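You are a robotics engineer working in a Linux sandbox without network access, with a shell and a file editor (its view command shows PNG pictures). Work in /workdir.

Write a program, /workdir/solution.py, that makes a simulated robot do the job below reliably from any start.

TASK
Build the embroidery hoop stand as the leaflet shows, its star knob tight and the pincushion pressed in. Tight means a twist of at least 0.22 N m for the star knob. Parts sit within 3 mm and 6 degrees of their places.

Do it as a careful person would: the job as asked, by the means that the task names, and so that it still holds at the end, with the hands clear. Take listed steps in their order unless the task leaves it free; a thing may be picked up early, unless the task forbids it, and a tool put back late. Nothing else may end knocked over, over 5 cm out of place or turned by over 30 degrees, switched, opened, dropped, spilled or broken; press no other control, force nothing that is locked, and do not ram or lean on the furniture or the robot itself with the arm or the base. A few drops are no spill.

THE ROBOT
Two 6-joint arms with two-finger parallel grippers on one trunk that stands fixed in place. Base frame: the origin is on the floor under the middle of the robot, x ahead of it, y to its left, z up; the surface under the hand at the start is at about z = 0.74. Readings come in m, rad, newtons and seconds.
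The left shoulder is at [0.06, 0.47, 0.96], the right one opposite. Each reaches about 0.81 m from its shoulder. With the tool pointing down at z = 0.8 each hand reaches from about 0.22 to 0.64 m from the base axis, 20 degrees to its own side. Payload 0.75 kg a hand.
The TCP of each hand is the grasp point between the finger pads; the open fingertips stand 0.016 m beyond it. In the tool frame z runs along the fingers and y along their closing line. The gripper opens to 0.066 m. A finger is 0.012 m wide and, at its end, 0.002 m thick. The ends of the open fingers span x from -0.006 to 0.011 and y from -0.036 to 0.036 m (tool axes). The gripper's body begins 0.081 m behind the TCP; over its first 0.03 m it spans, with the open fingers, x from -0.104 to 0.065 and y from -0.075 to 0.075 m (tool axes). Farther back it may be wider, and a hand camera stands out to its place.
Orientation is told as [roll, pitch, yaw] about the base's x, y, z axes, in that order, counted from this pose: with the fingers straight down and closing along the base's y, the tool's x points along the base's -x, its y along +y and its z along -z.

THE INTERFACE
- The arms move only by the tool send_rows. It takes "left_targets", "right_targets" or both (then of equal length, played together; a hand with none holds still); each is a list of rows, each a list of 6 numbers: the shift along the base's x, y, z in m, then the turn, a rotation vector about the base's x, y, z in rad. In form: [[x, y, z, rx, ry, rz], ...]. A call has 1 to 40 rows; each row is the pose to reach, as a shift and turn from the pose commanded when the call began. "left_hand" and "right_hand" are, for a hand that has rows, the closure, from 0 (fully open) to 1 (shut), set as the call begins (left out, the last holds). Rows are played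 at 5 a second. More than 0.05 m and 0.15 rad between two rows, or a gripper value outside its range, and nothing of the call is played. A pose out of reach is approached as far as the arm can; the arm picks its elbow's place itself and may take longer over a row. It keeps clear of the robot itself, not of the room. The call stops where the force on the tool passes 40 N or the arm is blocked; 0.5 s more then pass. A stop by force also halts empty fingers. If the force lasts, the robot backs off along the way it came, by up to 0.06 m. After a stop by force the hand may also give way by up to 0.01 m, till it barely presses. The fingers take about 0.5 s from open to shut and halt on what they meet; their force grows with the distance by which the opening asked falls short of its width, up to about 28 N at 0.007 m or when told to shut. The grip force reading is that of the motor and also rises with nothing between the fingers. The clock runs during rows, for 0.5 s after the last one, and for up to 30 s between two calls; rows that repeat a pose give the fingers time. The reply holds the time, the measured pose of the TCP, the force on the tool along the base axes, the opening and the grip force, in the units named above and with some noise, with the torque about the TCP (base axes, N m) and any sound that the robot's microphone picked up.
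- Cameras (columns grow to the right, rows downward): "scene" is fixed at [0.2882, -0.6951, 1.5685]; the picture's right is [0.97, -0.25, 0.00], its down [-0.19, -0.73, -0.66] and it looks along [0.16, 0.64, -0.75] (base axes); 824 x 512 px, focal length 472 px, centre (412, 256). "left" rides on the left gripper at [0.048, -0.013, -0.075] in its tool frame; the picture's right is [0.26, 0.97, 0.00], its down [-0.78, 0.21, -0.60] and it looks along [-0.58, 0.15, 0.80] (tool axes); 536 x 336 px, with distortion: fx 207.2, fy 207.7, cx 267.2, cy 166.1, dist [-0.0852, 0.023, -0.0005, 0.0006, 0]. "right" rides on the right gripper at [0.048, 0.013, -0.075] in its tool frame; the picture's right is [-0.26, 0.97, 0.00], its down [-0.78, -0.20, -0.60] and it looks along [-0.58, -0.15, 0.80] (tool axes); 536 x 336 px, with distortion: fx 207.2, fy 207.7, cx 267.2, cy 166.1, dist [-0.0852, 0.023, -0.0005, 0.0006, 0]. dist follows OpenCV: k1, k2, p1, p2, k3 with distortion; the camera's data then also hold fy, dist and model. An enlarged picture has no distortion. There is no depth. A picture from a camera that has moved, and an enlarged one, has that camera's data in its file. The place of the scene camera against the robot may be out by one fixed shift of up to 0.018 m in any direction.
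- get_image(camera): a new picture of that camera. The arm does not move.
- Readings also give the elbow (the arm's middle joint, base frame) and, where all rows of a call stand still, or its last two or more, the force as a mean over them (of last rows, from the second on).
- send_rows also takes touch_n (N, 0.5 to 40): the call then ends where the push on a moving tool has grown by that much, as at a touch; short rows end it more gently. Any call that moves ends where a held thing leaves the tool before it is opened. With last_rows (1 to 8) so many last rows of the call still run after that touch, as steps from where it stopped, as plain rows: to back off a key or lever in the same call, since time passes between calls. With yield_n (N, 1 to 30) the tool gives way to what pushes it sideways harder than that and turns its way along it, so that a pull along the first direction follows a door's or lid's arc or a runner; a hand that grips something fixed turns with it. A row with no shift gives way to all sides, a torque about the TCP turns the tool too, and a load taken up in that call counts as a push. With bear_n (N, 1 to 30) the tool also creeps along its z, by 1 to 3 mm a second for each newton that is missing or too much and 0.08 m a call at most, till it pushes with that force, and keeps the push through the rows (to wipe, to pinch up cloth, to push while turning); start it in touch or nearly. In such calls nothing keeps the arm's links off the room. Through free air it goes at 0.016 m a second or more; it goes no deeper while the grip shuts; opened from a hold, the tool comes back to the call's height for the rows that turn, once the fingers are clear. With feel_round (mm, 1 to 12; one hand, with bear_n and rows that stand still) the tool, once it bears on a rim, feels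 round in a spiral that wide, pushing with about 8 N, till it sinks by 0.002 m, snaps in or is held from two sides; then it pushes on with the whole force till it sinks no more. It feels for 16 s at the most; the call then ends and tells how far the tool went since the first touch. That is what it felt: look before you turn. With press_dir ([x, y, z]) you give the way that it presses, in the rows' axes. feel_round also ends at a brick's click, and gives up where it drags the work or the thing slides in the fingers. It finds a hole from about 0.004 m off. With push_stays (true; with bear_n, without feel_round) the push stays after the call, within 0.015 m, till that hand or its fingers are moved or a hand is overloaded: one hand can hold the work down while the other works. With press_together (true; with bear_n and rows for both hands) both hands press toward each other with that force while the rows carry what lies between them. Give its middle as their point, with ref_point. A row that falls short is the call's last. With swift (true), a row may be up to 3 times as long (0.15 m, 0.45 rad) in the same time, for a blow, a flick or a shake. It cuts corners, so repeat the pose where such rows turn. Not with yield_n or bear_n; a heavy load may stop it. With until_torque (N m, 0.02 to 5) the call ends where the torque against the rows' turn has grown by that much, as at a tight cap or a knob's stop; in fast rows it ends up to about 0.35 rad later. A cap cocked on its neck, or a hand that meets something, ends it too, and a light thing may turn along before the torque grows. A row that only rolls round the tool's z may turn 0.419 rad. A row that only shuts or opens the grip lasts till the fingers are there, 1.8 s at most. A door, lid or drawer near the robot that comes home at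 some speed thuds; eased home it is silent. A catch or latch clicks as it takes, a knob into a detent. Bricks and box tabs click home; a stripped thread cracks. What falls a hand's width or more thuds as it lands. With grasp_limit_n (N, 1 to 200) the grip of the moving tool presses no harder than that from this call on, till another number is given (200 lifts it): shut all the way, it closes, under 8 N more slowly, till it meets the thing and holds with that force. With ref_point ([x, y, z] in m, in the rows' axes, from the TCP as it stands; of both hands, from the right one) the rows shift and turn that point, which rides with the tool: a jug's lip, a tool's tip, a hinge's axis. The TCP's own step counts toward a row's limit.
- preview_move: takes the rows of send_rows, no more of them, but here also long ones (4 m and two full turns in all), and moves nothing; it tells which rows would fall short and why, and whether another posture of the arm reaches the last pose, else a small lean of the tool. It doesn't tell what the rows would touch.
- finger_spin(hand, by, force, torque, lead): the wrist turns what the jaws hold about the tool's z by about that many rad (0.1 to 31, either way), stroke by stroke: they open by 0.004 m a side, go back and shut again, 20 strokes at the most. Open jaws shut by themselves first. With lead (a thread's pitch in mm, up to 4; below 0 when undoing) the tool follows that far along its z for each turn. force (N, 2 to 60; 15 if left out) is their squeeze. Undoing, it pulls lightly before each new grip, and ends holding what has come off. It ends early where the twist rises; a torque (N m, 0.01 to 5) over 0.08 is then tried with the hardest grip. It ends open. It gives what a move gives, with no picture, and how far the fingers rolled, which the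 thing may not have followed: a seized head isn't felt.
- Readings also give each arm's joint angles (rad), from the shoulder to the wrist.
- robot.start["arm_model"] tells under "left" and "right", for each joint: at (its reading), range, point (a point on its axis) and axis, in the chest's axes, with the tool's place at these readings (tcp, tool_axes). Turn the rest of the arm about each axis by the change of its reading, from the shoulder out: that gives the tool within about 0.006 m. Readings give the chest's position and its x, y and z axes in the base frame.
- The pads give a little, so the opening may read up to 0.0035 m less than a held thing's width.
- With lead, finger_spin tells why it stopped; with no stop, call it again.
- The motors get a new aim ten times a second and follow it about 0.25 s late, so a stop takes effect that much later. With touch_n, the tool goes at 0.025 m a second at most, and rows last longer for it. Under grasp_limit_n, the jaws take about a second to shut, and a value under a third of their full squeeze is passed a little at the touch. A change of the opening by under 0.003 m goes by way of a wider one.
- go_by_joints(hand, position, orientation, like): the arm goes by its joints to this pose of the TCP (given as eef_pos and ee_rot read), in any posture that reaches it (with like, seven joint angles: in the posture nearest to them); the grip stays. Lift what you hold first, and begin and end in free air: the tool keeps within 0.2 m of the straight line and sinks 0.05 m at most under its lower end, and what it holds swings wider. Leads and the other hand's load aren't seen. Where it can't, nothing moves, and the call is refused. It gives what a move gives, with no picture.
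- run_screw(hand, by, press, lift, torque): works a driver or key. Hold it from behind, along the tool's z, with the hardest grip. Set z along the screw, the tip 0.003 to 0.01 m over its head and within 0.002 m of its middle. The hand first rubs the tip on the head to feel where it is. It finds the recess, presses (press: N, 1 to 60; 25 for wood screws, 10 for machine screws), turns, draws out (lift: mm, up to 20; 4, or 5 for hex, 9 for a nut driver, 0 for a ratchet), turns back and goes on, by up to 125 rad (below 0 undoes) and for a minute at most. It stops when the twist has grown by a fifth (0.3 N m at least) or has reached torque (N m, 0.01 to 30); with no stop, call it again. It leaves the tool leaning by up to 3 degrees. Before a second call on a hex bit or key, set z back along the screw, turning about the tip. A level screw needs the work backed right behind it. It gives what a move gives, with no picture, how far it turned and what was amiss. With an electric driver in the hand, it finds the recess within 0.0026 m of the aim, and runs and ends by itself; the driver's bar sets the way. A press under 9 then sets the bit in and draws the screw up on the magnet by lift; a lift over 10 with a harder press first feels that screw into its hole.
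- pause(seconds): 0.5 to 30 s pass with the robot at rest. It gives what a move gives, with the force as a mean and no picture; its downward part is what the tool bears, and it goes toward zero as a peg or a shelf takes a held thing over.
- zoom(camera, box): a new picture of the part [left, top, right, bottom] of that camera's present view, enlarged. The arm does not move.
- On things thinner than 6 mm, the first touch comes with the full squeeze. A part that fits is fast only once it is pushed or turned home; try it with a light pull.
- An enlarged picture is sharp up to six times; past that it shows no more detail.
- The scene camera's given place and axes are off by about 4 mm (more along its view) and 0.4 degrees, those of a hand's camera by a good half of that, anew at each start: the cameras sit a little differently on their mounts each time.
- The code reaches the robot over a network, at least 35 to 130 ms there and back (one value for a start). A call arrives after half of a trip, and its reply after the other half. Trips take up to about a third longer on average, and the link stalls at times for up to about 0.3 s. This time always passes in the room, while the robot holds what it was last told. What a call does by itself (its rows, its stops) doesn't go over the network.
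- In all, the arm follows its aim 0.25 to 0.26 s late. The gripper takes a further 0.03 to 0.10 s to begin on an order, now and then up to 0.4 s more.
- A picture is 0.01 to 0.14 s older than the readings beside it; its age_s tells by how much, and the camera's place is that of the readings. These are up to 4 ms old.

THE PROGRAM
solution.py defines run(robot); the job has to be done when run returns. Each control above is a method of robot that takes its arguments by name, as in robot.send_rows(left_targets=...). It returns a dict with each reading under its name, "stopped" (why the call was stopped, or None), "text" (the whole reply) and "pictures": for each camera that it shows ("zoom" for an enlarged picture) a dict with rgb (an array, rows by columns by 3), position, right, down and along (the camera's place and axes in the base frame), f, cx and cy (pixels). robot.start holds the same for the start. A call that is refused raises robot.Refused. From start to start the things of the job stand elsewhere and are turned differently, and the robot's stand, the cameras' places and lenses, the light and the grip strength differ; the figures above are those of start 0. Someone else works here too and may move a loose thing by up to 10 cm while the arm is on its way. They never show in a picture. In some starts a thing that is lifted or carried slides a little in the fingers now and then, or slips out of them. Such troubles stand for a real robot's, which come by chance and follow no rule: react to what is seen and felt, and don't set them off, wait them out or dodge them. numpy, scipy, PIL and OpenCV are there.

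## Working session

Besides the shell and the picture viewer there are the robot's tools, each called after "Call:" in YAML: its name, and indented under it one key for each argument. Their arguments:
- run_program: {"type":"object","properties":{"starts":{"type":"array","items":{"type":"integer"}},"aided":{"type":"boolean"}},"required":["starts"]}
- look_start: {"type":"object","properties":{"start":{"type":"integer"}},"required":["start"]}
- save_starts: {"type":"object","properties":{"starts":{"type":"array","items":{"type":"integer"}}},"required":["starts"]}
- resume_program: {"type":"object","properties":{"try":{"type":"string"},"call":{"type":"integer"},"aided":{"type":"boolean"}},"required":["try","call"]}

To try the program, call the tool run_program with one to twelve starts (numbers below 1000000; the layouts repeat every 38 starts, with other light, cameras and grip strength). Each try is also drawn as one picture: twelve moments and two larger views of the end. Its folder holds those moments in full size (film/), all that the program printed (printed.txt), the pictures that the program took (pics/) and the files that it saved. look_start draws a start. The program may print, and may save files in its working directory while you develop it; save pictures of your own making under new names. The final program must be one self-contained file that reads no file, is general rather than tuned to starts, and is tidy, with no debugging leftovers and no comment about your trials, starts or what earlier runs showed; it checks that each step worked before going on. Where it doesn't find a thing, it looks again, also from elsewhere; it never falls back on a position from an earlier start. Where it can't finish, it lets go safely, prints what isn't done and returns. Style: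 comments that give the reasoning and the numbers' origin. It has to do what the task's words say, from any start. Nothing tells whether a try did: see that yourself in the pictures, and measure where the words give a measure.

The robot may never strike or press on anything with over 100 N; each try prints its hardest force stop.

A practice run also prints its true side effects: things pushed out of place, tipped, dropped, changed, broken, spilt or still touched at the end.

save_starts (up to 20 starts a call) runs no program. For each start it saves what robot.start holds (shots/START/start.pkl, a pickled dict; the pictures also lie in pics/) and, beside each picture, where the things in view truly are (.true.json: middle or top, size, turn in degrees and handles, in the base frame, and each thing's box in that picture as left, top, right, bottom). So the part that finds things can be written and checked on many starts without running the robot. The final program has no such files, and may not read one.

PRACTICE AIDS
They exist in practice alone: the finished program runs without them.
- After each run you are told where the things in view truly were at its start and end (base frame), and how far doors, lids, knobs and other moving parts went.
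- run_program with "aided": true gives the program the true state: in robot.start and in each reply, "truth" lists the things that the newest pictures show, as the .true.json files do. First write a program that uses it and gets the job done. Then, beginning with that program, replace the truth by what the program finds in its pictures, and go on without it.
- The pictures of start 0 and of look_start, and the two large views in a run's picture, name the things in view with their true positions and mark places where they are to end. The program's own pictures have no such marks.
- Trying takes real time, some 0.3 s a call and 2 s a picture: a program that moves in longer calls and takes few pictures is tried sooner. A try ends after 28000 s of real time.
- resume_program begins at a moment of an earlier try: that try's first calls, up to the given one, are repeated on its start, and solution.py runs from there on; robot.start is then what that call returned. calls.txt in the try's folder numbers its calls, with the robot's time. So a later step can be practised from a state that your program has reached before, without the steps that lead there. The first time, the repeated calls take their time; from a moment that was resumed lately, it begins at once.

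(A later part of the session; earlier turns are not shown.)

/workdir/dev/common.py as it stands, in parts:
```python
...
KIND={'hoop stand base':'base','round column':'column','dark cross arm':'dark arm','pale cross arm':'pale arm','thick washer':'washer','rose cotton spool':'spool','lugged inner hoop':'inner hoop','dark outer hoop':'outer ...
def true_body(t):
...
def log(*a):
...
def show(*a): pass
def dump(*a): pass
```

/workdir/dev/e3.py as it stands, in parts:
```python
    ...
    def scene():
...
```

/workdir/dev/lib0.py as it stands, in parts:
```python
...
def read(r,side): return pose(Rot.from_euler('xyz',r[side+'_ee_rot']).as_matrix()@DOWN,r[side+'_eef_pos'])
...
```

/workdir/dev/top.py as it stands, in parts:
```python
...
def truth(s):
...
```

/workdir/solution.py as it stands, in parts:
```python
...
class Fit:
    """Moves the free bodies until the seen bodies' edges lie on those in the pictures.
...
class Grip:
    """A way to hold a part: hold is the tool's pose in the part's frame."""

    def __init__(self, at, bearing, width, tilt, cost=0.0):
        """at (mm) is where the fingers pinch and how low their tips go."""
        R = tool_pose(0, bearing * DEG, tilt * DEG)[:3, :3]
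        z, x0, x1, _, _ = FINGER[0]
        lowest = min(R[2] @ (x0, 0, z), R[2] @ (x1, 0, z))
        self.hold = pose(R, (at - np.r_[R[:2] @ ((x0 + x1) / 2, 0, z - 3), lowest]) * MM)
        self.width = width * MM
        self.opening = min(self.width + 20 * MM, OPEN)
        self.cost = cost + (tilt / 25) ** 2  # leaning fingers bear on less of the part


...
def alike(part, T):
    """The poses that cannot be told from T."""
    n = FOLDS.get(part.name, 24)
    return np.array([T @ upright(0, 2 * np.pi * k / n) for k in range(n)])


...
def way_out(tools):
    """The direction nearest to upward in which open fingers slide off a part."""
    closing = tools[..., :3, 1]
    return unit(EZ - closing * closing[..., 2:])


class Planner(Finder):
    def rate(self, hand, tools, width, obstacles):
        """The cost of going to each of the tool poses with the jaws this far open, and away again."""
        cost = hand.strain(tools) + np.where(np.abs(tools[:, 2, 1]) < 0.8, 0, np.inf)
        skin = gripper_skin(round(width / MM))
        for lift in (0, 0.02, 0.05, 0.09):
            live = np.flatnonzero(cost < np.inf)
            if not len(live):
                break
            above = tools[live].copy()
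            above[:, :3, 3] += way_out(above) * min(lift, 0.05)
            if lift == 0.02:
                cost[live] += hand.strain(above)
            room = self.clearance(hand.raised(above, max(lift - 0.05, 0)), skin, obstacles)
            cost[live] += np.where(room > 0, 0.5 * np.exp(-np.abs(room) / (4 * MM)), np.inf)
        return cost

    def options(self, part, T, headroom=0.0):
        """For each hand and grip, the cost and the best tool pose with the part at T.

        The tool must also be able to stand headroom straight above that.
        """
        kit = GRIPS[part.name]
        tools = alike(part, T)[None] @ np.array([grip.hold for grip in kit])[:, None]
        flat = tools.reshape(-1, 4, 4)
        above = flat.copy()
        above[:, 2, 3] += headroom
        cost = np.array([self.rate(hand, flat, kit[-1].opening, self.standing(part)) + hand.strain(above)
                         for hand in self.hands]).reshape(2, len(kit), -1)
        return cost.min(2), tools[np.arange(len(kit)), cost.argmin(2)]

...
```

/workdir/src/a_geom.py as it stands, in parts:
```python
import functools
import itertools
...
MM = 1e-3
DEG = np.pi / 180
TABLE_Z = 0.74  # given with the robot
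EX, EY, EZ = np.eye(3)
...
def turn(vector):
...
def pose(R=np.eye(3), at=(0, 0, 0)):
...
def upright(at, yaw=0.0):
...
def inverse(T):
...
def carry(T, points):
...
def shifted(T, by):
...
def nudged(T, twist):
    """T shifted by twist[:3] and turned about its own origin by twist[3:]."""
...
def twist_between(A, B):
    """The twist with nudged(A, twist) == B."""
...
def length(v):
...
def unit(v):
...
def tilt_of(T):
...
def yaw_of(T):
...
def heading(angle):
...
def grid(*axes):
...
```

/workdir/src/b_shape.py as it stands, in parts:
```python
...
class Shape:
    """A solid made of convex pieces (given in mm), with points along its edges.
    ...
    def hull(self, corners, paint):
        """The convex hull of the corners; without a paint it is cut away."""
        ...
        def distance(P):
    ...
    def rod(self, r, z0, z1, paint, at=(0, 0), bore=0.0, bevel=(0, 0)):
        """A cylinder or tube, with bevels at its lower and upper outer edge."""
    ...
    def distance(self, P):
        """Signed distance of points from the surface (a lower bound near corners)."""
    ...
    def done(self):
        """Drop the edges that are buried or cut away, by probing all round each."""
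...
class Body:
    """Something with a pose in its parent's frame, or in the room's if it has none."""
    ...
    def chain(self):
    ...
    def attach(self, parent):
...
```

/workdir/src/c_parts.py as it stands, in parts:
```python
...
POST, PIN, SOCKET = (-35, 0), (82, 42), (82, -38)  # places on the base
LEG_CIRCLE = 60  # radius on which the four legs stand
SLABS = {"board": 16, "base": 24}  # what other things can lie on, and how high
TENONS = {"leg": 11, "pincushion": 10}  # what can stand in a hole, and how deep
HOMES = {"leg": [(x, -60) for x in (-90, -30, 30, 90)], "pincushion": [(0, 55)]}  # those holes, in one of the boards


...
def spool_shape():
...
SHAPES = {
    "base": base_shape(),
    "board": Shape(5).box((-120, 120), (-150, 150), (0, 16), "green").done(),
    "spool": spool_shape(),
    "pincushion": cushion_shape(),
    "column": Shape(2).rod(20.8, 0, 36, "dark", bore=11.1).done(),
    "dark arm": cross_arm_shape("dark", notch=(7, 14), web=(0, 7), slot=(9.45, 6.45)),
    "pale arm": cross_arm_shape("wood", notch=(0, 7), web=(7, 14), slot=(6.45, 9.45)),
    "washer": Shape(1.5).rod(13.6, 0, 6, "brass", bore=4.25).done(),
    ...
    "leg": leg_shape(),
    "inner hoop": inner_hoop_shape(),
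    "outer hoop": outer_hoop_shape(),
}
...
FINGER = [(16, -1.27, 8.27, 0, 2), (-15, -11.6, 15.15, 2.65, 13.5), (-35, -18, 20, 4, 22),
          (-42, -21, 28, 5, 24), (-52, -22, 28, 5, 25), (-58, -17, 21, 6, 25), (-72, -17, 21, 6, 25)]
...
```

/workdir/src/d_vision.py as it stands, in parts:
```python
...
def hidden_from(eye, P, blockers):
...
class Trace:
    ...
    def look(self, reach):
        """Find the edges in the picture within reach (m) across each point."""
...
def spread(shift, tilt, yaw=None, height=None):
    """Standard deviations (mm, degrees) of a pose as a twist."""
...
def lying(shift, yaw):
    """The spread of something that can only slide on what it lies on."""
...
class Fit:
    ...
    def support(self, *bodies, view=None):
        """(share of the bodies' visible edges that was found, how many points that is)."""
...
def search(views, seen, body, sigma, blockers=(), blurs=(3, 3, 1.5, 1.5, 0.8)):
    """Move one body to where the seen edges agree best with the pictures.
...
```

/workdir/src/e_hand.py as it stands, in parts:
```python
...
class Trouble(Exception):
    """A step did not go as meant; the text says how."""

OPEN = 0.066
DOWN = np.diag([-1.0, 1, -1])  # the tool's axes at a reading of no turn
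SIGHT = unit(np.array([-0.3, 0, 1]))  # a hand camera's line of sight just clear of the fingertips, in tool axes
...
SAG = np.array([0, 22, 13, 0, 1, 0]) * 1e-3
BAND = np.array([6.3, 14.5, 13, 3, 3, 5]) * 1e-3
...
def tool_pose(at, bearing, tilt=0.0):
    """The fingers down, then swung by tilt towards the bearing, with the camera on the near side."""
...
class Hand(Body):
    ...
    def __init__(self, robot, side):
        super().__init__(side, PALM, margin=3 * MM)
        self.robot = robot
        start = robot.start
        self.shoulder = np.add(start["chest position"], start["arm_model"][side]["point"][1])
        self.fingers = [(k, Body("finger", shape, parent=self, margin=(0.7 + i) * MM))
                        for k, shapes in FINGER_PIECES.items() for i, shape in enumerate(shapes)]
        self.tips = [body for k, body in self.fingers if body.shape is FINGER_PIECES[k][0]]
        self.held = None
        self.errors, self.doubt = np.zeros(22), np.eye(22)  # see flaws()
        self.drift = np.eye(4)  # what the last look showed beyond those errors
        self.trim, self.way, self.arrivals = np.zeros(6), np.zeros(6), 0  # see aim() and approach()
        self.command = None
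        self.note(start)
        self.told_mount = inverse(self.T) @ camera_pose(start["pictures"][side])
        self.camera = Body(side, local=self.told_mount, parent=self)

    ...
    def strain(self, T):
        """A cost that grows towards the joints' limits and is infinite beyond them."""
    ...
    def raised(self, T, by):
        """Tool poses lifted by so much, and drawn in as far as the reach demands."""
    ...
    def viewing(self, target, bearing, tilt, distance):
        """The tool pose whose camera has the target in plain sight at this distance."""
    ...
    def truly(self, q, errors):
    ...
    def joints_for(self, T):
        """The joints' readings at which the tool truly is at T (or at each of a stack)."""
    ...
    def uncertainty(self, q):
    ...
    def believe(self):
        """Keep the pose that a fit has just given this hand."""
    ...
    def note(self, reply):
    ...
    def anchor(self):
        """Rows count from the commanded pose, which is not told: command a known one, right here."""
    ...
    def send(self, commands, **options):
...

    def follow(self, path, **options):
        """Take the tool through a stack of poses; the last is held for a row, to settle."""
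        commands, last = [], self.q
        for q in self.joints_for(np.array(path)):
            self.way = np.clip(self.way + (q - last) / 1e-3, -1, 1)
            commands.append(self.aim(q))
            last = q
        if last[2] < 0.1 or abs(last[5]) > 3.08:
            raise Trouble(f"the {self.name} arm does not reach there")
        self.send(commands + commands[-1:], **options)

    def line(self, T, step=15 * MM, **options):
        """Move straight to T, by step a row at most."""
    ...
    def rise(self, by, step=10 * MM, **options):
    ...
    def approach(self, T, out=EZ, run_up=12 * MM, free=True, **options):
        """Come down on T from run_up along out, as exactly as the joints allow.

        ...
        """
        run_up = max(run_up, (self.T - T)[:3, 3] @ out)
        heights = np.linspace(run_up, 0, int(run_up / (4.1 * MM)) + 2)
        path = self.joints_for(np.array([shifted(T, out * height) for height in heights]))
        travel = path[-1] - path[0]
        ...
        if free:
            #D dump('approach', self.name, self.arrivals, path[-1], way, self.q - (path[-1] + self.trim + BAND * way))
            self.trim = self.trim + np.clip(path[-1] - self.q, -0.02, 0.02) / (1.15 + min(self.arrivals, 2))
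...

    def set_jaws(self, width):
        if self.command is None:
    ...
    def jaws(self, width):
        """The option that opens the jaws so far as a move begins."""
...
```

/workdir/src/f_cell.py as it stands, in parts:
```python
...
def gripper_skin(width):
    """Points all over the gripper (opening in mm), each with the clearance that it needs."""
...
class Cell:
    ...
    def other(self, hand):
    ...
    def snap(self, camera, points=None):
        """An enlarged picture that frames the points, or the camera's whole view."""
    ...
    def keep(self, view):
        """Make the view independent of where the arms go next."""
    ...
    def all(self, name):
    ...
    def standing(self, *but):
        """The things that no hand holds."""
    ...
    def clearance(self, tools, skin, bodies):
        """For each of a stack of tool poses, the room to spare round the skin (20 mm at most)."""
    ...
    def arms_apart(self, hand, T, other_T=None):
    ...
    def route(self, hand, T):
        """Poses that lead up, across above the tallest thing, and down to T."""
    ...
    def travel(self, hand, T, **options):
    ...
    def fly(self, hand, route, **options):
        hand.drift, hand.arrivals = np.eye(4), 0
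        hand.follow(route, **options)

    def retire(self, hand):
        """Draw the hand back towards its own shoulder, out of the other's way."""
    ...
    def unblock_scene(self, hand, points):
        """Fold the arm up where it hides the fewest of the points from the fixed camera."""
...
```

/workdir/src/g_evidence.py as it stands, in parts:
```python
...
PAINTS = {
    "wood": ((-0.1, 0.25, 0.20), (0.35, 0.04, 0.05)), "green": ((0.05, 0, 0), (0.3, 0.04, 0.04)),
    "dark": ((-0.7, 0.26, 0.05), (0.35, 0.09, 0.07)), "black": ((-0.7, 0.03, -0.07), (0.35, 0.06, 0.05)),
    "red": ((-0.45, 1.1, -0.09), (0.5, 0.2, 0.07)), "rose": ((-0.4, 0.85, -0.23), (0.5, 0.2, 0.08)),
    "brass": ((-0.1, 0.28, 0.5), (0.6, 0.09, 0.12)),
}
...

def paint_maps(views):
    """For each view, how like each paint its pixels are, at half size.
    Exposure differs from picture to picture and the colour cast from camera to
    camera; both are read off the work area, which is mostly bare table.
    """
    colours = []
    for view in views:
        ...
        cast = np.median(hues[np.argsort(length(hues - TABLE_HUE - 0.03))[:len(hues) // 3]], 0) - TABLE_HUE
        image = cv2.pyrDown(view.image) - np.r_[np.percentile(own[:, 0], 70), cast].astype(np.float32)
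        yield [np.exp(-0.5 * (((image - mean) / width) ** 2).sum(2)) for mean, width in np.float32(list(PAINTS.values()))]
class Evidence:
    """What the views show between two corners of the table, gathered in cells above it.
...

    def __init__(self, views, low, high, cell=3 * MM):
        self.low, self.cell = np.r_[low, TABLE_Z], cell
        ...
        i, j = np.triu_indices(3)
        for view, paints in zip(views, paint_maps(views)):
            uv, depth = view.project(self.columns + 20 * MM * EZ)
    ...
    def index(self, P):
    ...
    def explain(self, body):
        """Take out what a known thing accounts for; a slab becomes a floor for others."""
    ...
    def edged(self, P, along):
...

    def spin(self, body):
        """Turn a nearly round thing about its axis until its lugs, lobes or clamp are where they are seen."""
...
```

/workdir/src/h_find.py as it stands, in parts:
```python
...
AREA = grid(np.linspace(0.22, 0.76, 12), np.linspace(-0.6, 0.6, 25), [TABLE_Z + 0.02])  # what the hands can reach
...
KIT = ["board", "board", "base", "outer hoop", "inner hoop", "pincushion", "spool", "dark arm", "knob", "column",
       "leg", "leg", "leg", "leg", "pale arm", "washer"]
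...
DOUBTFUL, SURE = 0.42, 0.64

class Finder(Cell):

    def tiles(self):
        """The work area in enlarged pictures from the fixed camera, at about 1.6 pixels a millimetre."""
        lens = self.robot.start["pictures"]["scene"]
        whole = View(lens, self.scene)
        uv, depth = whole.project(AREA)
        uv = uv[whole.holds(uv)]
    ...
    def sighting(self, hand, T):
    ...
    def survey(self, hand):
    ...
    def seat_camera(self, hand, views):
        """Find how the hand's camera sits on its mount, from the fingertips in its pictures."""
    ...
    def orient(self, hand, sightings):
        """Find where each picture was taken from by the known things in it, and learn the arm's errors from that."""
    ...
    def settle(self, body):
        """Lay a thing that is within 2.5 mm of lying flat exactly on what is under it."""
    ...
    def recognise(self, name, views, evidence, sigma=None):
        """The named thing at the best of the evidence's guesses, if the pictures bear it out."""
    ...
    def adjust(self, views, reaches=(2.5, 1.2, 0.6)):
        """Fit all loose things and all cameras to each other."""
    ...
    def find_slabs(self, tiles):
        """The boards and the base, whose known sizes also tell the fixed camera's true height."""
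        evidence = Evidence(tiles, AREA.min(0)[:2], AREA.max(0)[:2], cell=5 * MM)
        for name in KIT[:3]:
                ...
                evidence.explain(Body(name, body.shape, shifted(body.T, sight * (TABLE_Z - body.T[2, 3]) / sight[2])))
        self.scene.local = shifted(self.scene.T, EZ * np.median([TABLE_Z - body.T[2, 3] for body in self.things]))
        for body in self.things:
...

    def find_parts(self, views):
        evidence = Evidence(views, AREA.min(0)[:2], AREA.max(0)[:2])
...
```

View /workdir/pics/a.png

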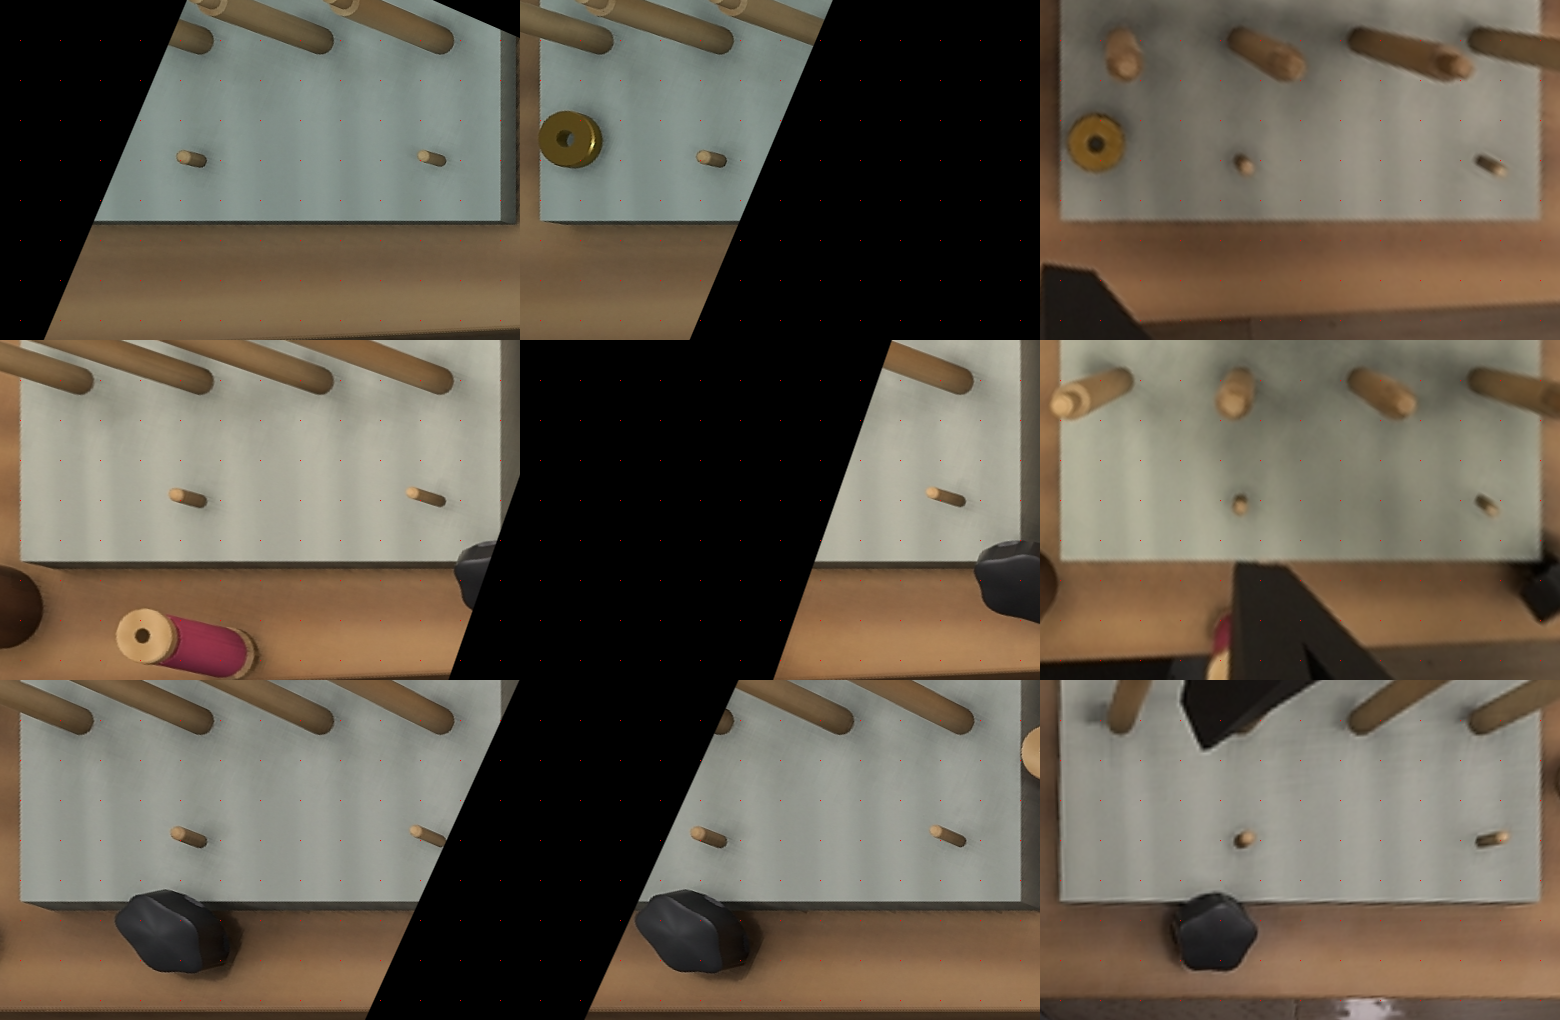

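```bash
cd /workdir; python - <<'E'
def sub(p,*pairs):
    s=open(p).read()
    for a,b in zip(pairs[::2],pairs[1::2]):
        assert s.count(a)==1,(p,a,s.count(a)); s=s.replace(a,b)
    open(p,'w').write(s)
open('dev/ed.py','w').write('''def sub(p,*pairs):
    p='/workdir/'+p; s=open(p).read()
    for a,b in zip(pairs[::2],pairs[1::2]):
        assert s.count(a)==1,(p,a,s.count(a)); s=s.replace(a,b)
    open(p,'w').write(s)
def between(p,a,b,new):
    p='/workdir/'+p; s=open(p).read(); assert s.count(a)==1,(a,s.count(a)); i=s.index(a); j=s.index(b,i+1) if b else len(s)
    open(p,'w').write(s[:i]+new+s[j:])
''')
import sys; sys.path.insert(0,'dev'); from ed import *
sub('src/c_parts.py','''  # those holes, in one of the boards
''','''  # those holes, in the legs' board
PEGS = [(-30, -120), (90, -120)]  # spare pegs on that board
''','''    "spool": spool_shape(),''','''    "peg": Shape(2).rod(3.2, 16, 29, "wood").done(),
    "spool": spool_shape(),''')
sub('src/g_evidence.py','def paint_maps(views):','def paint_maps(views, casts):',
'''mostly bare table.
''','''mostly bare table.
    casts keeps each camera's first one, as closer views may show no table.
''','''        image = cv2.pyrDown''','''        cast = casts.setdefault(view.camera.name, cast)
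        image = cv2.pyrDown''','def __init__(self, views, low, high, cell','def __init__(self, views, casts, low, high, cell','zip(views, paint_maps(views))','zip(views, paint_maps(views, casts))',
'''    def spin(self, body):''','''    def brink(self):
        """The table's front edge, where the wood begins, as (x at y = 0, slope)."""
        lines, y = grid(np.arange(0.2, 0.42, 2 * MM), np.arange(-0.2, 0.2, 0.005)), np.arange(-0.45, 0.45, 0.01)
        P = (lines[:, :1] + lines[:, 1:] * y)[..., None] * EX + y[:, None] * EY + TABLE_Z * EZ
        wood = [self.paints[self.index(P + k * 12 * MM * EX), list(PAINTS).index("wood")].mean(1) for k in (1, -1)]
        return lines[np.argmax(self.edged(P, 0 * P + EY) * (wood[0] - wood[1]).clip(0))]

    def spin(self, body):''')
sub('src/h_find.py','''class Finder(Cell):
''','''class Finder(Cell):
    """Finds the kit on the table, and finds things again that have moved."""

    def __init__(self, robot):
        super().__init__(robot)
        self.casts, self.brink, self.holes = {}, None, []
''','Evidence(tiles, AREA','Evidence(tiles, self.casts, AREA')
between('src/h_find.py','    def find_parts',None,'''    def gather(self, views, low, high, cell=3 * MM):
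        """The evidence of the views for anything that is not yet known."""
        evidence = Evidence(views, self.casts, low[:2], high[:2], cell)
        for body in self.standing():
            evidence.explain(body)
        return evidence

    def find_parts(self, views):
        evidence = self.gather(views, AREA.min(0), AREA.max(0))
        self.brink = evidence.brink()
        for name in self.missing():
            body = self.recognise(name, views, evidence)
            if body:
                self.settle(body)
                self.things.append(body)
                evidence.explain(body)

    def missing(self):
        return [name for i, name in enumerate(KIT) if KIT[:i].count(name) >= len(self.all(name))]

    def fence(self):
        """Keep the hands off the leaflet's easel, which leans back by 36 degrees just beyond the boards."""
        foot = max(body.points[:, 0].max() for body in self.things if body.name in SLABS) / MM + 25
        corners = [(foot + x, y, z) for x, z in ((0, 0), (195, 270), (400, 0)) for y in (-600, 600)]
        self.no_go = [Body("easel", Shape(50).hull(corners, "black").done(), pose(at=TABLE_Z * EZ))]

    def mark_leg_board(self):
        """The board in which the legs stand also has two pegs, on the same side."""
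        feet = np.array([leg.T[:3, 3] for leg in self.all("leg")])
        homes = np.c_[HOMES["leg"], [SLABS["board"] - TENONS["leg"]] * 4] * MM

        def misfit(board, yaw):
            return np.median(length(carry(board.T @ upright(0, yaw), homes)[:, None] - feet).min(1))

        board, yaw = min(itertools.product(self.all("board"), (0, np.pi)), key=lambda guess: misfit(*guess))
        board.local = board.T @ upright(0, yaw)
        self.things += [Body("peg", SHAPES["peg"], pose(at=np.r_[at, 0] * MM), board) for at in PEGS]
        self.holes = [(board, home / MM) for home in homes]

    def take_stock(self):
        for hand in self.hands:
            self.unblock_scene(hand, AREA)
        views = [self.keep(view) for view in self.tiles()]
        self.find_slabs(views)
        self.fence()
        for hand in self.hands:
            sightings = self.survey(hand)
            self.retire(hand)
            self.seat_camera(hand, [view for view, _ in sightings])
            views += self.orient(hand, sightings)
        self.adjust(views)
        self.find_parts(views)
        self.adjust(views)
        #D report(self, views)
        for body in list(self.things):
            self.settle(body)
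            if body.merit < SURE or tilt_of(body.T) > 15 * DEG:
                self.find_again(body)
        for name in self.missing():
            self.things.append(self.locate(name))
        self.fence()
        self.mark_leg_board()

    def look_round(self, centre, radius):
        """Views of a part of the table from several sides, by the empty hands and the fixed camera."""
        points = centre + grid([-radius, 0, radius], [-radius, 0, radius], [0])
        views, ways = [], [unit(self.scene.T[:3, 3] - centre)]
        for hand in sorted(self.hands, key=lambda hand: -length(hand.shoulder - centre)):
            tools = np.array([hand.viewing(centre, bearing * DEG, tilt * DEG, np.clip(2 * radius, 0.25, 0.33))
                              for bearing in range(0, 360, 20) for tilt in (-20, 0, 15, 30)])
            cost = hand.strain(tools) + np.where(self.clearance(tools, gripper_skin(66), self.standing()) > 15 * MM, 0, np.inf)
            sides = unit((tools @ hand.camera.local)[:, :3, 3] - centre)
            nearer = length(hand.shoulder - centre) <= length(self.other(hand).shoulder - centre)
            for _ in range(5 - len(ways) if nearer or self.other(hand).held else 1):
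                if hand.held is None and cost.min() < np.inf:
                    best = np.argmin(0.1 * cost + (sides @ np.array(ways).T).max(1))
                    ways.append(sides[best])
                    for wide in self.orient(hand, [self.sighting(hand, tools[best])]):
                        views.append(self.keep(self.snap(hand.camera, points)))
                        views[-1].camera = wide.camera
            self.unblock_scene(hand, points)
        return views + [self.keep(self.snap(self.scene, points))]

    def look_for(self, name, place, radius):
        centre = np.r_[place[:2], TABLE_Z + 0.02]
        views = self.look_round(centre, radius)
        body = self.recognise(name, views, self.gather(views, centre - radius, centre + radius, min(radius / 25, 3 * MM)))
        #D log('  look_for', name, centre, radius, len(views), body and (body.centre / MM, body.merit, tilt_of(body.T) / DEG)); show(Fit(views, [body] * bool(body), {}, self.things, (0.6,)), views, '')
        return body

    def locate(self, name, near=None):
        """Look for a thing where it was, then round about, then all over the table."""
        close = SHAPES[name].radius + 30 * MM
        looks = [(place, 0.2) for place in grid([0.36, 0.6], [-0.13, -0.42, 0.15, 0.42])]
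        if near is not None:
            looks = [(near, close), (near, close + 0.12)] + sorted(looks, key=lambda look: length(look[0] - near[:2]))
        for place, radius in looks:
            body = self.look_for(name, place, radius)
            if body and (radius > close or length(body.centre[:2] - place[:2]) > 25 * MM):
                body = self.look_for(name, body.centre, close)
            if body and body.merit > (DOUBTFUL + SURE) / 2:
                self.settle(body)
                return body
        raise Lost(f"the {name} is nowhere to be seen")

    def find_again(self, body):
        family = [other for other in self.things if body in other.chain()]
        self.things = [other for other in self.things if other not in family]
        body.attach(None)
        body.local = self.locate(body.name, body.centre).T
        self.things += family


''')
sub('src/h_find.py','''        self.scene.local = shifted(self.scene.T, EZ''','''        if not self.things:
            raise Lost("the kit is not in the fixed camera's view")
        self.scene.local = shifted(self.scene.T, EZ''')
sub('src/e_hand.py','''OPEN = 0.066''','''class Lost(Exception):
    """The job cannot go on; the text says why."""


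OPEN = 0.066''',
'''    def follow(self, path, **options):
        """Take the tool through a stack of poses; the last is held for a row, to settle."""''','''    def arrived(self, q):
        """Trim away what the joints have missed q by in free air, the more warily the more often that was done here."""
        #D dump('arrive', self.name, self.arrivals, q, self.way, self.q - (q + self.trim + BAND * self.way), self.held and self.held.name)
        self.trim = self.trim + np.clip(q - self.q, -0.02, 0.02) / (1.25 + 0.5 * min(self.arrivals, 3))
        self.arrivals += 1

    def follow(self, path, **options):
        """Take the tool through a stack of poses; the last is held for a row, to settle."""''',
'''        heights = np.linspace(run_up, 0, int(run_up / (4.1 * MM)) + 2)
        path = self.joints_for(np.array([shifted(T, out * height) for height in heights]))''',
'''        heights = run_up * np.linspace(1, 0, int(run_up / (9 * MM)) + 3) ** 1.3  # slowest at the end
        path = self.joints_for(self.raised(np.array([shifted(T, out * height) for height in heights]), 0))''')
between('src/e_hand.py',"            #D dump('approach'","    def set_jaws",'''            self.arrived(path[-1])

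''')
sub('src/f_cell.py','''        hand.follow(route, **options)
''','''        hand.follow(route, **options)
        hand.arrived(hand.joints_for(route[-1]))
''')
E
cat > src/i_plan.py <<'E'
# ---------------------------------------------------------------- choosing hands, grips and places

class Grip:
    """A way to hold a part: hold is the tool's pose in the part's frame."""

    def __init__(self, at, bearing, width, tilt, cost=0.0):
        """at (mm) is where the fingers pinch and how low their tips go."""
        R = tool_pose(0, bearing * DEG, tilt * DEG)[:3, :3]
        z, x0, x1, _, _ = FINGER[0]
        lowest = min(R[2] @ (x0, 0, z), R[2] @ (x1, 0, z))
        self.hold = pose(R, (at - np.r_[R[:2] @ ((x0 + x1) / 2, 0, z - 3), lowest]) * MM)
        self.width = width * MM
        self.cost = cost + (tilt / 30) ** 2  # leaning fingers bear on less of the part


def grips(name, sites, tilts=range(-80, 81, 10)):
    """The grips at sites (place, bearing, width, cost) in which the open gripper clears the part itself."""
    found = [Grip(np.array(at), bearing, width, tilt, cost) for at, bearing, width, cost in sites for tilt in tilts]
    return [grip for grip in found
            if SHAPES[name].distance(carry(grip.hold, gripper_skin(round(grip.width / MM) + 10)[:, :3])).min() > 0]


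def rim_sites(radius, angles, height, width):
    return [(radius * heading(a * DEG) + height * EZ, a + side, width, 0) for a in angles for side in (90, -90)]


# Beside the notch, where an arm is whole; farther out or less deep only if need be.
ARM_SITES = [((x, 0, z), bearing, 32, (x > 30) + (z > 2)) for x in (28, 42) for z in (2, 7) for bearing in (0, 180)]
GRIPS = {name: grips(name, *how) for name, how in {
    "base": [[((*POST, 30), a, 18 if a % 180 else 12, 0) for a in range(0, 360, 90)]],
    "spool": [[((0, 0, 18), 0, 25.5, 0)]],
    "pincushion": [[((0, 0, 16), 0, 39.5, 0)]],
    "column": [[((0, 0, 16), 0, 41.6, 0)]],
    "dark arm": [ARM_SITES],
    "pale arm": [ARM_SITES],
    "washer": [[((0, 0, 1.2), 0, 27.2, 0)]],
    "knob": [[((0, 0, 8), 0, 37, 0)]],
    "leg": [[((0, 0, 45), 0, 14, 0)]],
    "inner hoop": [rim_sites(72.5, (25, 45, 65), 5, 7), range(-40, 41, 10)],
    "outer hoop": [rim_sites(79.9, range(-60, 241, 15), 6, 6.2), range(-40, 41, 10)],
}.items()}
# The one grip in which the wrist can spin the knob: upright, and on its axis.
SPINNING = min(GRIPS["knob"], key=lambda grip: grip.cost)
SPINNING.hold[:2, 3] = 0
# How many turns about its axis leave a part as it was; the others count as round.
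FOLDS = {"base": 1, "dark arm": 2, "pale arm": 2, "inner hoop": 4, "outer hoop": 1}
REGRIP_COST = 4.0  # as much as leaning the fingers by 60 degrees
UPRIGHT_REACH = 0.57  # from the shoulder: upper arm and forearm, less room for corrections

Carry = collections.namedtuple("Carry", "cost hand grip pick put seat")


class Seat(Body):
    """Where a part is to go (mm); gates are the heights above that at which it meets a tip or a rim."""

    def __init__(self, on, at, gates=(), yaw=0.0, only=None):
        super().__init__("seat", local=upright(np.multiply(at, MM), yaw), parent=on)
        self.gates = np.multiply(gates, MM)
        self.headroom = max(self.gates, default=0) + 10 * MM
        self.only = only  # the grip, if but one will do


def alike(part, T):
    """The poses that cannot be told from T."""
    n = FOLDS.get(part.name, 24)
    return np.array([T @ upright(0, 2 * np.pi * k / n) for k in range(n)])


def nearest_alike(part, T, near):
    step = 2 * np.pi / FOLDS.get(part.name, 1e6)
    M = T[:3, :3].T @ near[:3, :3]
    return T @ upright(0, step * round(np.arctan2(M[1, 0] - M[0, 1], M[0, 0] + M[1, 1]) / step))


def way_out(tools):
    """The direction nearest to upward in which open fingers slide off a part."""
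    closing = tools[..., :3, 1]
    return unit(EZ - closing * closing[..., 2:])


def gaps(body, shifts, other):
    """The distance between two bodies after each of the shifts of the first."""
    small, large, sign = (body, other, 1) if body.shape.radius < other.shape.radius else (other, body, -1)
    points = small.points[::len(small.shape.points) // 150 + 1]
    return np.array([large.distance(points + sign * shift).min() for shift in shifts])


class Planner(Finder):
    """Works out which hand takes a thing, how, and by way of which places."""

    def rate(self, hand, tools, width, obstacles):
        """The cost of going to each of the tool poses with the jaws this far open, and away again."""
        cost = hand.strain(tools) + np.where(np.abs(tools[:, 2, 1]) < 0.6, 3 * tools[:, 2, 1] ** 2, np.inf)
        skin = gripper_skin(round(width / MM))
        for lift in (0, 0.02, 0.05, 0.09):
            live = np.flatnonzero(cost < np.inf)
            if not len(live):
                break
            above = tools[live].copy()
            above[:, :3, 3] += way_out(above) * min(lift, 0.05)
            if lift == 0.02:
                cost[live] += 0.5 * hand.strain(above)
            room = self.clearance(hand.raised(above, max(lift - 0.05, 0)), skin, obstacles)
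            cost[live] += np.where(room > 0, 0.5 * np.exp(-np.abs(room) / (4 * MM)), np.inf)
            if lift == 0:  # better where the jaws can also open wide
                cost[live] += self.clearance(above, gripper_skin(round(width / MM) + 12), obstacles) < 0
        return cost

    def options(self, part, T, headroom):
        """For each hand and grip, the cost and the best tool pose with the part at T.

        The tool must also be able to stand headroom straight above that.
        """
        kit = GRIPS[part.name]
        tools = alike(part, T)[None] @ np.array([grip.hold for grip in kit])[:, None]
        flat = tools.reshape(-1, 4, 4)
        above = flat.copy()
        above[:, 2, 3] += headroom
        cost = np.array([self.rate(hand, flat, kit[-1].width + 10 * MM, self.standing(part)) + 0.5 * hand.strain(above)
                         for hand in self.hands]).reshape(2, len(kit), -1)
        return cost.min(2), tools[np.arange(len(kit)), cost.argmin(2)]

    def best_carry(self, part, source, target, seat):
        """The best hand and grip that two sets of options share."""
        kit = GRIPS[part.name]
        cost = source[0] + target[0] + [grip.cost if seat.only in (None, grip) else np.inf for grip in kit]
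        h, g = np.unravel_index(cost.argmin(), cost.shape)
        return Carry(cost[h, g], self.hands[h], kit[g], source[1][h, g], target[1][h, g], seat)

    def on_table(self, P):
        """How far points lie within the part of the table that is known to be there and clear."""
        known = np.vstack([board.points for board in self.all("board")])
        x, y = P[..., 0], P[..., 1]
        return np.min([x - self.brink[0] - self.brink[1] * y, known[:, 0].max() - x,
                       y - known[:, 1].min() + 0.05, known[:, 1].max() + 0.05 - y], 0)

    def rests(self, part, avoid=()):
        """Free places where the part can be set down: a leg needs a hole, the others level ground."""
        others = self.standing(part) + list(avoid)
        if part.name == "leg":
            seats = [Seat(on, at, [TENONS["leg"]]) for on, at in self.holes]
            return [seat for seat in seats if all(length(leg.T[:3, 3] - seat.T[:3, 3]) > 10 * MM for leg in self.all("leg"))]
        rng, seats = np.random.default_rng(0), []
        for x, y, yaw in zip(rng.uniform(0.25, 0.65, 1500), rng.normal(0, 0.2, 1500), rng.uniform(0, 2 * np.pi, 1500)):
            spot = Body(part.name, part.shape, upright((x, y, TABLE_Z), yaw))
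            core = (spot.centre + 0.75 * (spot.points[::5] - spot.centre)) * [1, 1, 0] + (TABLE_Z + 10 * MM) * EZ
            under = [body for body in self.things if body.name in SLABS and body.distance(core).max() < -5 * MM]
            spot.local = shifted(spot.T, sum(SLABS[body.name] for body in under) * MM * EZ)
            near = [body for body in others if length(body.centre - spot.centre) < body.shape.radius + part.shape.radius + 0.02]
            if self.on_table(core).min() > 10 * MM and all(gaps(spot, [0], body) > 14 * MM for body in near if body not in under):
                seats.append(Seat(None, spot.T[:3, 3] / MM, yaw=yaw))
                if len(seats) == 120:
                    break
        return seats

    def plan(self, part, seat, regrip_cost=REGRIP_COST):
        """The first carry of the cheapest way to the seat, if need be by way of a resting place."""
        source, target = self.options(part, part.T, 15 * MM), self.options(part, seat.T, seat.headroom)
        best = self.best_carry(part, source, target, seat)
        if best.cost > regrip_cost + source[0].min() + target[0].min():
            for rest in self.rests(part):
                between = self.options(part, rest.T, rest.headroom)
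                first = self.best_carry(part, source, between, rest)
                cost = first.cost + regrip_cost + self.best_carry(part, between, target, seat).cost
                if cost < best.cost:
                    best = first._replace(cost=cost)
        return best

    def plan_aside(self, part, avoid):
        """The carry to a resting place clear of the bodies to avoid, near the middle, where both hands reach."""
        source = self.options(part, part.T, 15 * MM)
        rests = sorted(self.rests(part, avoid), key=lambda rest: abs(rest.T[1, 3]))[:40]
        return min((self.best_carry(part, source, self.options(part, rest.T, rest.headroom), rest) for rest in rests),
                   key=lambda move: move.cost + 3 * abs(move.seat.T[1, 3]))

    def plan_slide(self, base):
        """The shift of the base that brings its post within reach, and the parts that lie in the way.

        The knob can only be spun by a hand that stands upright over the post.
        Beyond that, the less either hand has to lean its fingers, the better.
        """
        shifts = grid(np.arange(-0.2, 0.011, 0.01), np.arange(-0.1, 0.101, 0.005), [0])
        posts = carry(base.T, np.r_[POST, 0] * MM) + shifts
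        reach = np.array([length((posts - hand.shoulder)[:, :2]) for hand in self.hands])
        knob = self.all("knob")[0]
        relay = np.minimum(self.options(knob, knob.T, 0)[0][:, GRIPS["knob"].index(SPINNING)], REGRIP_COST)
        cost = (relay[:, None] + 1000 * np.maximum(reach - UPRIGHT_REACH, 0)).min(0) \
            + 3 * (np.maximum(reach - 0.54, 0) ** 2).sum(0) / 0.1 ** 2 + 10 * length(shifts) + (length(shifts) > MM)
        cost[self.on_table(base.points[::10] + shifts[:, None]).min(1) < min(self.on_table(base.points).min(), 5 * MM)] = np.inf
        crowded = {}
        for body in self.standing(base):
            room = np.min([gaps(base, k * shifts, body) for k in (0.35, 0.7, 1)], 0)
            wanted = {"board": 8, "dark arm": 25, "pale arm": 25}.get(body.name, 14) * MM  # for fingers to get at it
            crowded[body] = room < min(wanted, gaps(base, [0], body)[0] - MM)
            cost[crowded[body]] += REGRIP_COST if body.name in GRIPS else np.inf
        best = cost.argmin()
        #D log('slide', shifts[best], 'cost %.1f' % cost[best], 'reach', reach[:, best], [b.name for b in crowded if crowded[b][best]])
        return shifts[best], [body for body in crowded if crowded[body][best]]

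    def plan_shove(self, arm):
        """The hand and the tool poses to draw a cross arm into the open, by shut fingertips in its slot."""
        flat = Body(arm.name, arm.shape, upright((*arm.centre[:2], TABLE_Z), yaw_of(arm.T)))
        shifts, others = grid(*[np.arange(-0.05, 0.051, 0.005)] * 2, [0]), self.standing(arm)
        room = np.min([gaps(flat, shifts, body) for body in others] + [self.on_table(flat.centre + shifts)], 0)
        flat.local = shifted(flat.T, shifts[np.argmax(np.minimum(room, 22 * MM) - 0.1 * length(shifts))])
        depth = (8 if arm.name == "pale arm" else 2) * MM  # 5 to 6 mm into the slot
        start, end = carry(arm.T, (depth + 4 * MM) * EZ) - 4 * MM * EZ, carry(flat.T, depth * EZ)
        pokes = [Grip(0, bearing, 0, tilt) for bearing in range(0, 360, 30) for tilt in (0, 15, 30, 45)]
        tools = [np.array([shifted(poke.hold, at) for poke in pokes]) for at in (start, end)]
        cost = np.array([sum(self.rate(hand, stack, 0, others) for stack in tools) for hand in self.hands]) \
            + [2 * poke.cost for poke in pokes]
        if cost.min() == np.inf:
            raise Lost(f"no hand gets at the {arm.name}")
        h, i = np.unravel_index(cost.argmin(), cost.shape)
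        return self.hands[h], tools[0][i], end - start


E
cat > src/j_work.py <<'E'
# ---------------------------------------------------------------- handling

class Handler(Planner):
    """Picks things up, sets them down and fits them on, going by what the hands' cameras see."""

    def offset(self, part, seat):
        """The twist from the seat to where the part is."""
        return twist_between(nearest_alike(part, seat.T, part.T), part.T)

    def glance(self, hand, part):
        """Look at a loose part with the hand that is about to take it."""
        view = self.snap(hand.camera, part.centre + (part.points - part.centre) * (1 + 0.012 / part.shape.radius))
        before, sigma = part.local, 3 * MM / part.shape.radius / DEG
        doubt = spread(2, 0.2, sigma, 0.3) if tilt_of(part.T) < 1 * DEG else spread(2, sigma / 2)
        search([view], [part], part, doubt * 1.5, self.blockers)
        fit = Fit([view], [part], {hand: hand.uncertainty(hand.q), part: doubt}, self.blockers, (2.5, 1.2, 0.6), {part: before})
        #D show(fit, [view], 'glance ' + part.name); log('   glance', part.name, np.array(fit.support(part)), 'drift', twist_between(hand.truly(hand.q, hand.errors), hand.T) / spread(1, 1), 'moved', twist_between(before, part.local) / spread(1, 1))
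        if fit.support(part)[0] < 0.4:
            part.local = before
            raise Trouble(f"the {part.name} is not where it was")
        hand.believe()

    def reach_for(self, hand, part, tool, openings):
        """Bring the fingers to this pose at the part, as far open as there is room for."""
        hold, out = inverse(part.T) @ tool, way_out(tool)
        clear = (part.points @ out).max() - carry(tool, EZ * 16 * MM) @ out + 12 * MM
        self.travel(hand, hand.raised(shifted(tool, out * clear), 15 * MM), **hand.jaws(OPEN))
        self.glance(hand, part)
        tool = nearest_alike(part, part.T, tool @ inverse(hold)) @ hold
        room = np.array([self.clearance(tool[None], gripper_skin(round(width / MM) + 3), self.standing(part))[0]
                         for width in openings])
        opening = openings[room > min(room.max() - 0.1 * MM, 0)].max()
        for _ in range(3):
            hand.approach(tool, out, free=room.max() > 2 * MM, **hand.jaws(opening))
            miss = twist_between(tool, hand.T)
            #D log('   at grip', miss / spread(1, 1), 'open %.0f room %.1f' % (hand.width / MM, room.max() / MM))
            if length(miss[:2]) < 2 * MM and abs(miss[2]) < 1.3 * MM:
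                break
        if length(miss[:3]) > 4 * MM:
            raise Trouble(f"the fingers do not get round the {part.name}")
        return tool

    def pick(self, part, move):
        hand, width = move.hand, move.grip.width
        tool = self.reach_for(hand, part, move.pick, width + np.array([10, 14, 18, 22]) * MM)
        hand.set_jaws(0)
        #D log('   gripped %.1f of %.1f' % (hand.width / MM, width / MM), twist_between(tool, hand.T) / spread(1, 1), 't', hand.reply['time_s'])
        if not -4.5 * MM < hand.width - width < 3 * MM:
            raise Trouble(f"the jaws shut to {hand.width / MM:.0f} mm on the {part.name}")
        meant = inverse(tool) @ part.T
        hand.held, hand.held_width = part, hand.width
        part.attach(hand)
        part.local = shifted(part.local, (meant - part.local)[1, 3] * EY)  # the jaws centre it

    def release(self, hand, onto=None):
        part, hand.held = hand.held, None
        part.attach(onto)
        hand.set_jaws(hand.width + 14 * MM)
        hand.rise(part.points[:, 2].max() - carry(hand.T, EZ * 16 * MM)[2] + 15 * MM)

    def spot(self, hand, points):
        """Bring the other hand's camera to where it sees the points from the side."""
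        spotter, middle = self.other(hand), points.mean(0)
        towards = np.arctan2(*(middle - spotter.shoulder)[1::-1])
        tools = [spotter.viewing(middle, towards + aside * DEG, tilt * DEG, distance)
                 for aside in range(-60, 61, 20) for tilt in (23, 38, 51) for distance in (0.2, 0.26, 0.32)]
        if unit(carry(inverse(spotter.T), middle) - spotter.camera.local[:3, 3]) @ SIGHT > 0.9:
            tools.append(spotter.T)
        tools = np.array(tools)
        eyes = (tools @ spotter.camera.local)[:, :3, 3]
        ways = unit(eyes - middle)
        cost = spotter.strain(tools) + 3 * length(eyes - middle) + ways[:, 2] \
            + (ways @ unit(hand.camera.T[:3, 3] - middle)) ** 2 + 0.3 * (length(eyes - spotter.camera.T[:3, 3]) > MM)
        cost[self.clearance(tools, gripper_skin(66), self.standing()) < 15 * MM] = np.inf
        best, least = None, np.inf
        for i in np.argsort(cost):
            if cost[i] < least and min(self.arms_apart(spotter, tools[i], shifted(hand.T, -drop * EZ)) for drop in (0, 0.07)) > 20 * MM:
                hidden = hidden_from(eyes[i], points, self.standing() + hand.pieces).mean()
                if cost[i] + 2 * hidden < least:
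                    best, least = tools[i], cost[i] + 2 * hidden
        #D log('   spot %.2f' % least, best is not None and (best @ spotter.camera.local)[:3, 3] - middle)
        if best is None:
            raise Trouble("there is no place to watch from")
        if length(twist_between(best, spotter.T)) > 1e-6:
            if min(self.arms_apart(spotter, tool) for tool in self.route(spotter, best)) < 10 * MM:
                self.retire(spotter)
            self.fly(spotter, self.route(spotter, best), **spotter.jaws(OPEN))

    def joint_points(self, part, seat, height):
        """Points round the lower end of the part, this high over its seat, and round what it is about to meet."""
        points = carry(seat.T, part.shape.points[part.shape.points[:, 2] < 25 * MM][::3]) + height * EZ
        return np.vstack([points + 10 * MM * EZ, points - 20 * MM * EZ])

    def watch(self, part, seat, wide=False):
        """Find the part against what carries its seat, with both hands' cameras."""
        ground = seat.chain()[-1]
        built = [body for body in self.things if ground in body.chain() and body is not part]
        points = np.vstack([ground.points, part.points]) if wide else self.joint_points(part, seat, self.offset(part, seat)[2])
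        views = [self.snap(hand.camera, points) for hand in self.hands]
        free = {hand: hand.uncertainty(hand.q) if wide else spread(0.8, 0.15) for hand in self.hands}
        if wide:
            before = ground.local
            free[ground] = lying(2, 1)
            search(views, built, ground, lying(4, 2), self.blockers)
            fit = Fit(views, built, free, self.blockers, priors={ground: before})
            if fit.support(*built)[0] < 0.4:
                #D show(fit, views, ''); log('   ground lost', fit.support(*built))
                ground.local = before
                raise Moved(ground)
        search(views, [part], part, spread(2, 2 * MM / min(part.shape.radius, 0.04) / DEG), self.blockers, (2, 1.5, 0.8, 0.5))
        free |= {body: spread(0.3, 0.2, 0.7, 0.1) for body in built if body is not ground} | {part: spread(1.5, 3)}
        fit = Fit(views, built + [part], free, self.blockers, (2, 1.2, 0.8, 0.5))
        #D show(fit, views, ''); log('   watch', 'WIDE' * wide, 'off', self.offset(part, seat) / spread(1, 1), 'sup', np.array([fit.support(*b, view=v)[0] for b in ([part], built) for v in views]), 'drift', *[twist_between(h.truly(h.q, h.errors), h.T)[:3] / MM for h in self.hands])
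        for hand in self.hands:
            hand.believe()
        if fit.support(part)[0] < 0.3:
            raise Trouble(f"the {part.name} is not seen where it should be")
        return self.offset(part, seat)

    def lower(self, hand, seat, height, free, **options):
        """Bring the held part down to this height straight above its seat."""
        part = hand.held
        goal = shifted(nearest_alike(part, seat.T, part.T), height * EZ)
        hand.approach(goal @ inverse(part.local), free=free, **options)
        #D log('     lower %.1f' % (height / MM), self.offset(part, seat) / spread(1, 1), 'F', hand.reply[hand.name + '_wrist_force'], 'w %.1f' % (hand.width / MM), 't', hand.reply['time_s'])
        return self.offset(part, seat)

    def feel_round(self, hand, seat):
        hand.send([hand.command] * 2, bear_n=4, feel_round=3, press_dir=[0, 0, -1])
        #D log('     felt', self.offset(hand.held, seat) / spread(1, 1), 't', hand.reply['time_s'], told(hand.reply))
        hand.anchor()

    def insert(self, part, move):
        """Put the held part on its seat, one gate after the other."""
        hand, seat = move.hand, move.seat
        # The first look is from above the post, as someone may have moved the base meanwhile.
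        self.travel(hand, hand.raised(move.put, max(seat.headroom, TABLE_Z + 0.1 - seat.T[2, 3]) + 4 * MM))
        self.spot(hand, self.joint_points(part, seat, seat.gates[0]))
        self.watch(part, seat, wide=True)
        self.lower(hand, seat, seat.gates[0] + 5 * MM, free=True)
        self.watch(part, seat)
        for gate in seat.gates:
            for attempt in range(9):
                if self.offset(part, seat)[2] < gate - 2.5 * MM:
                    break
                self.lower(hand, seat, gate + 2 * MM, free=True, run_up=8 * MM)
                if self.lower(hand, seat, gate - 5 * MM, free=False)[2] > gate - 2.5 * MM:
                    self.watch(part, seat)
                    if attempt % 3 == 2 and part.name != "inner hoop":
                        self.feel_round(hand, seat)
                        self.watch(part, seat)
            else:
                raise Trouble(f"the {part.name} does not go on")
        self.lower(hand, seat, -2 * MM, free=False, run_up=0)

    def set_down(self, part, move):
        hand = move.hand
        self.travel(hand, hand.raised(move.put, 25 * MM))
        self.lower(hand, move.seat, -1.5 * MM, free=False)
        self.release(hand)
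        part.local = upright((*part.T[:2, 3], move.seat.T[2, 3]), yaw_of(part.T))

    def shove(self, arm):
        hand, tool, shift = self.plan_shove(arm)
        tool = self.reach_for(hand, arm, tool, np.zeros(1))
        hand.line(shifted(tool, shift + 4 * MM * unit(shift * [1, 1, 0])), 3 * MM)  # the slot leaves 4 mm of play
        hand.rise(0.04)
        arm.local = shifted(arm.T, shift)
        self.find_again(arm)

    def carry_out(self, part, move):
        #D log('== carry', part.name, 'cost %.1f' % move.cost, move.hand.name, 'tilt %.0f' % (tilt_of(move.grip.hold @ pose(DOWN)) / DEG), 'from', part.T[:3, 3], 'to', move.seat.T[:3, 3], 'gates' * len(move.seat.gates[:1]), time.strftime('%T'))
        if move.cost == np.inf:
            raise Lost(f"no hand gets the {part.name} to its place")
        self.pick(part, move)
        move.hand.rise(25 * MM, 6 * MM)
        if move.seat.parent:
            self.insert(part, move)
        else:
            self.set_down(part, move)


E
cat > src/k_job.py <<'E'
# ---------------------------------------------------------------- the job

class LegTops(Seat):
    """The inner hoop's seat, which goes by how the four legs stand."""

    def __init__(self, base, legs):
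        super().__init__(base, 0, [10])
        self.legs = legs

    @property
    def T(self):
        tops = np.array([carry(leg.T, EZ * 92 * MM) for leg in self.legs])
        spokes = (tops - tops.mean(0)) @ [1, 1j, 0]
        return upright(tops.mean(0) - EZ * 10 * MM, np.angle((spokes ** 4).sum()) / 4)


class Builder(Handler):
    """The steps of the leaflet."""

    def fit(self, part, seat, finish=None):
        for attempt in range(4):
            try:
                move = self.plan(part, seat, REGRIP_COST * (1 + attempt))
                if move.cost > 12 and part.name.endswith("arm") and self.options(part, part.T, 0)[0].min() > 4:
                    self.shove(part)
                    continue
                self.carry_out(part, move)
                if move.seat is seat and finish:
                    finish(move.hand, part, seat)
                if move.seat.parent:
                    self.release(move.hand, move.seat.parent)
                    self.watch(part, move.seat)
                if move.seat is seat:
                    return
            except Trouble as trouble:
                #D log('TROUBLE', trouble)
                self.recover(part, trouble)
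        raise Lost(f"the {part.name} did not go on")

    def recover(self, part, trouble):
        for hand in self.hands:
            if hand.held and hand.width > hand.held_width - 4 * MM:
                raise Lost(str(trouble))
            if hand.held:
                hand.held = None
                part.attach(None)
            hand.set_jaws(min(hand.width + 14 * MM, OPEN))
            hand.rise(0.05)
        self.find_again(part)

    def press_home(self, hand, part, seat):
        self.watch(part, seat)
        for depth in (10, 20):
            self.lower(hand, seat, -depth * MM, free=False, run_up=0)
            #D log(told(hand.reply))
            self.watch(part, seat)
        self.lower(hand, seat, 0, free=False, run_up=0)

    def tighten(self, hand, knob, seat):
        self.watch(knob, seat)
        self.retire(self.other(hand))
        for _ in range(4):
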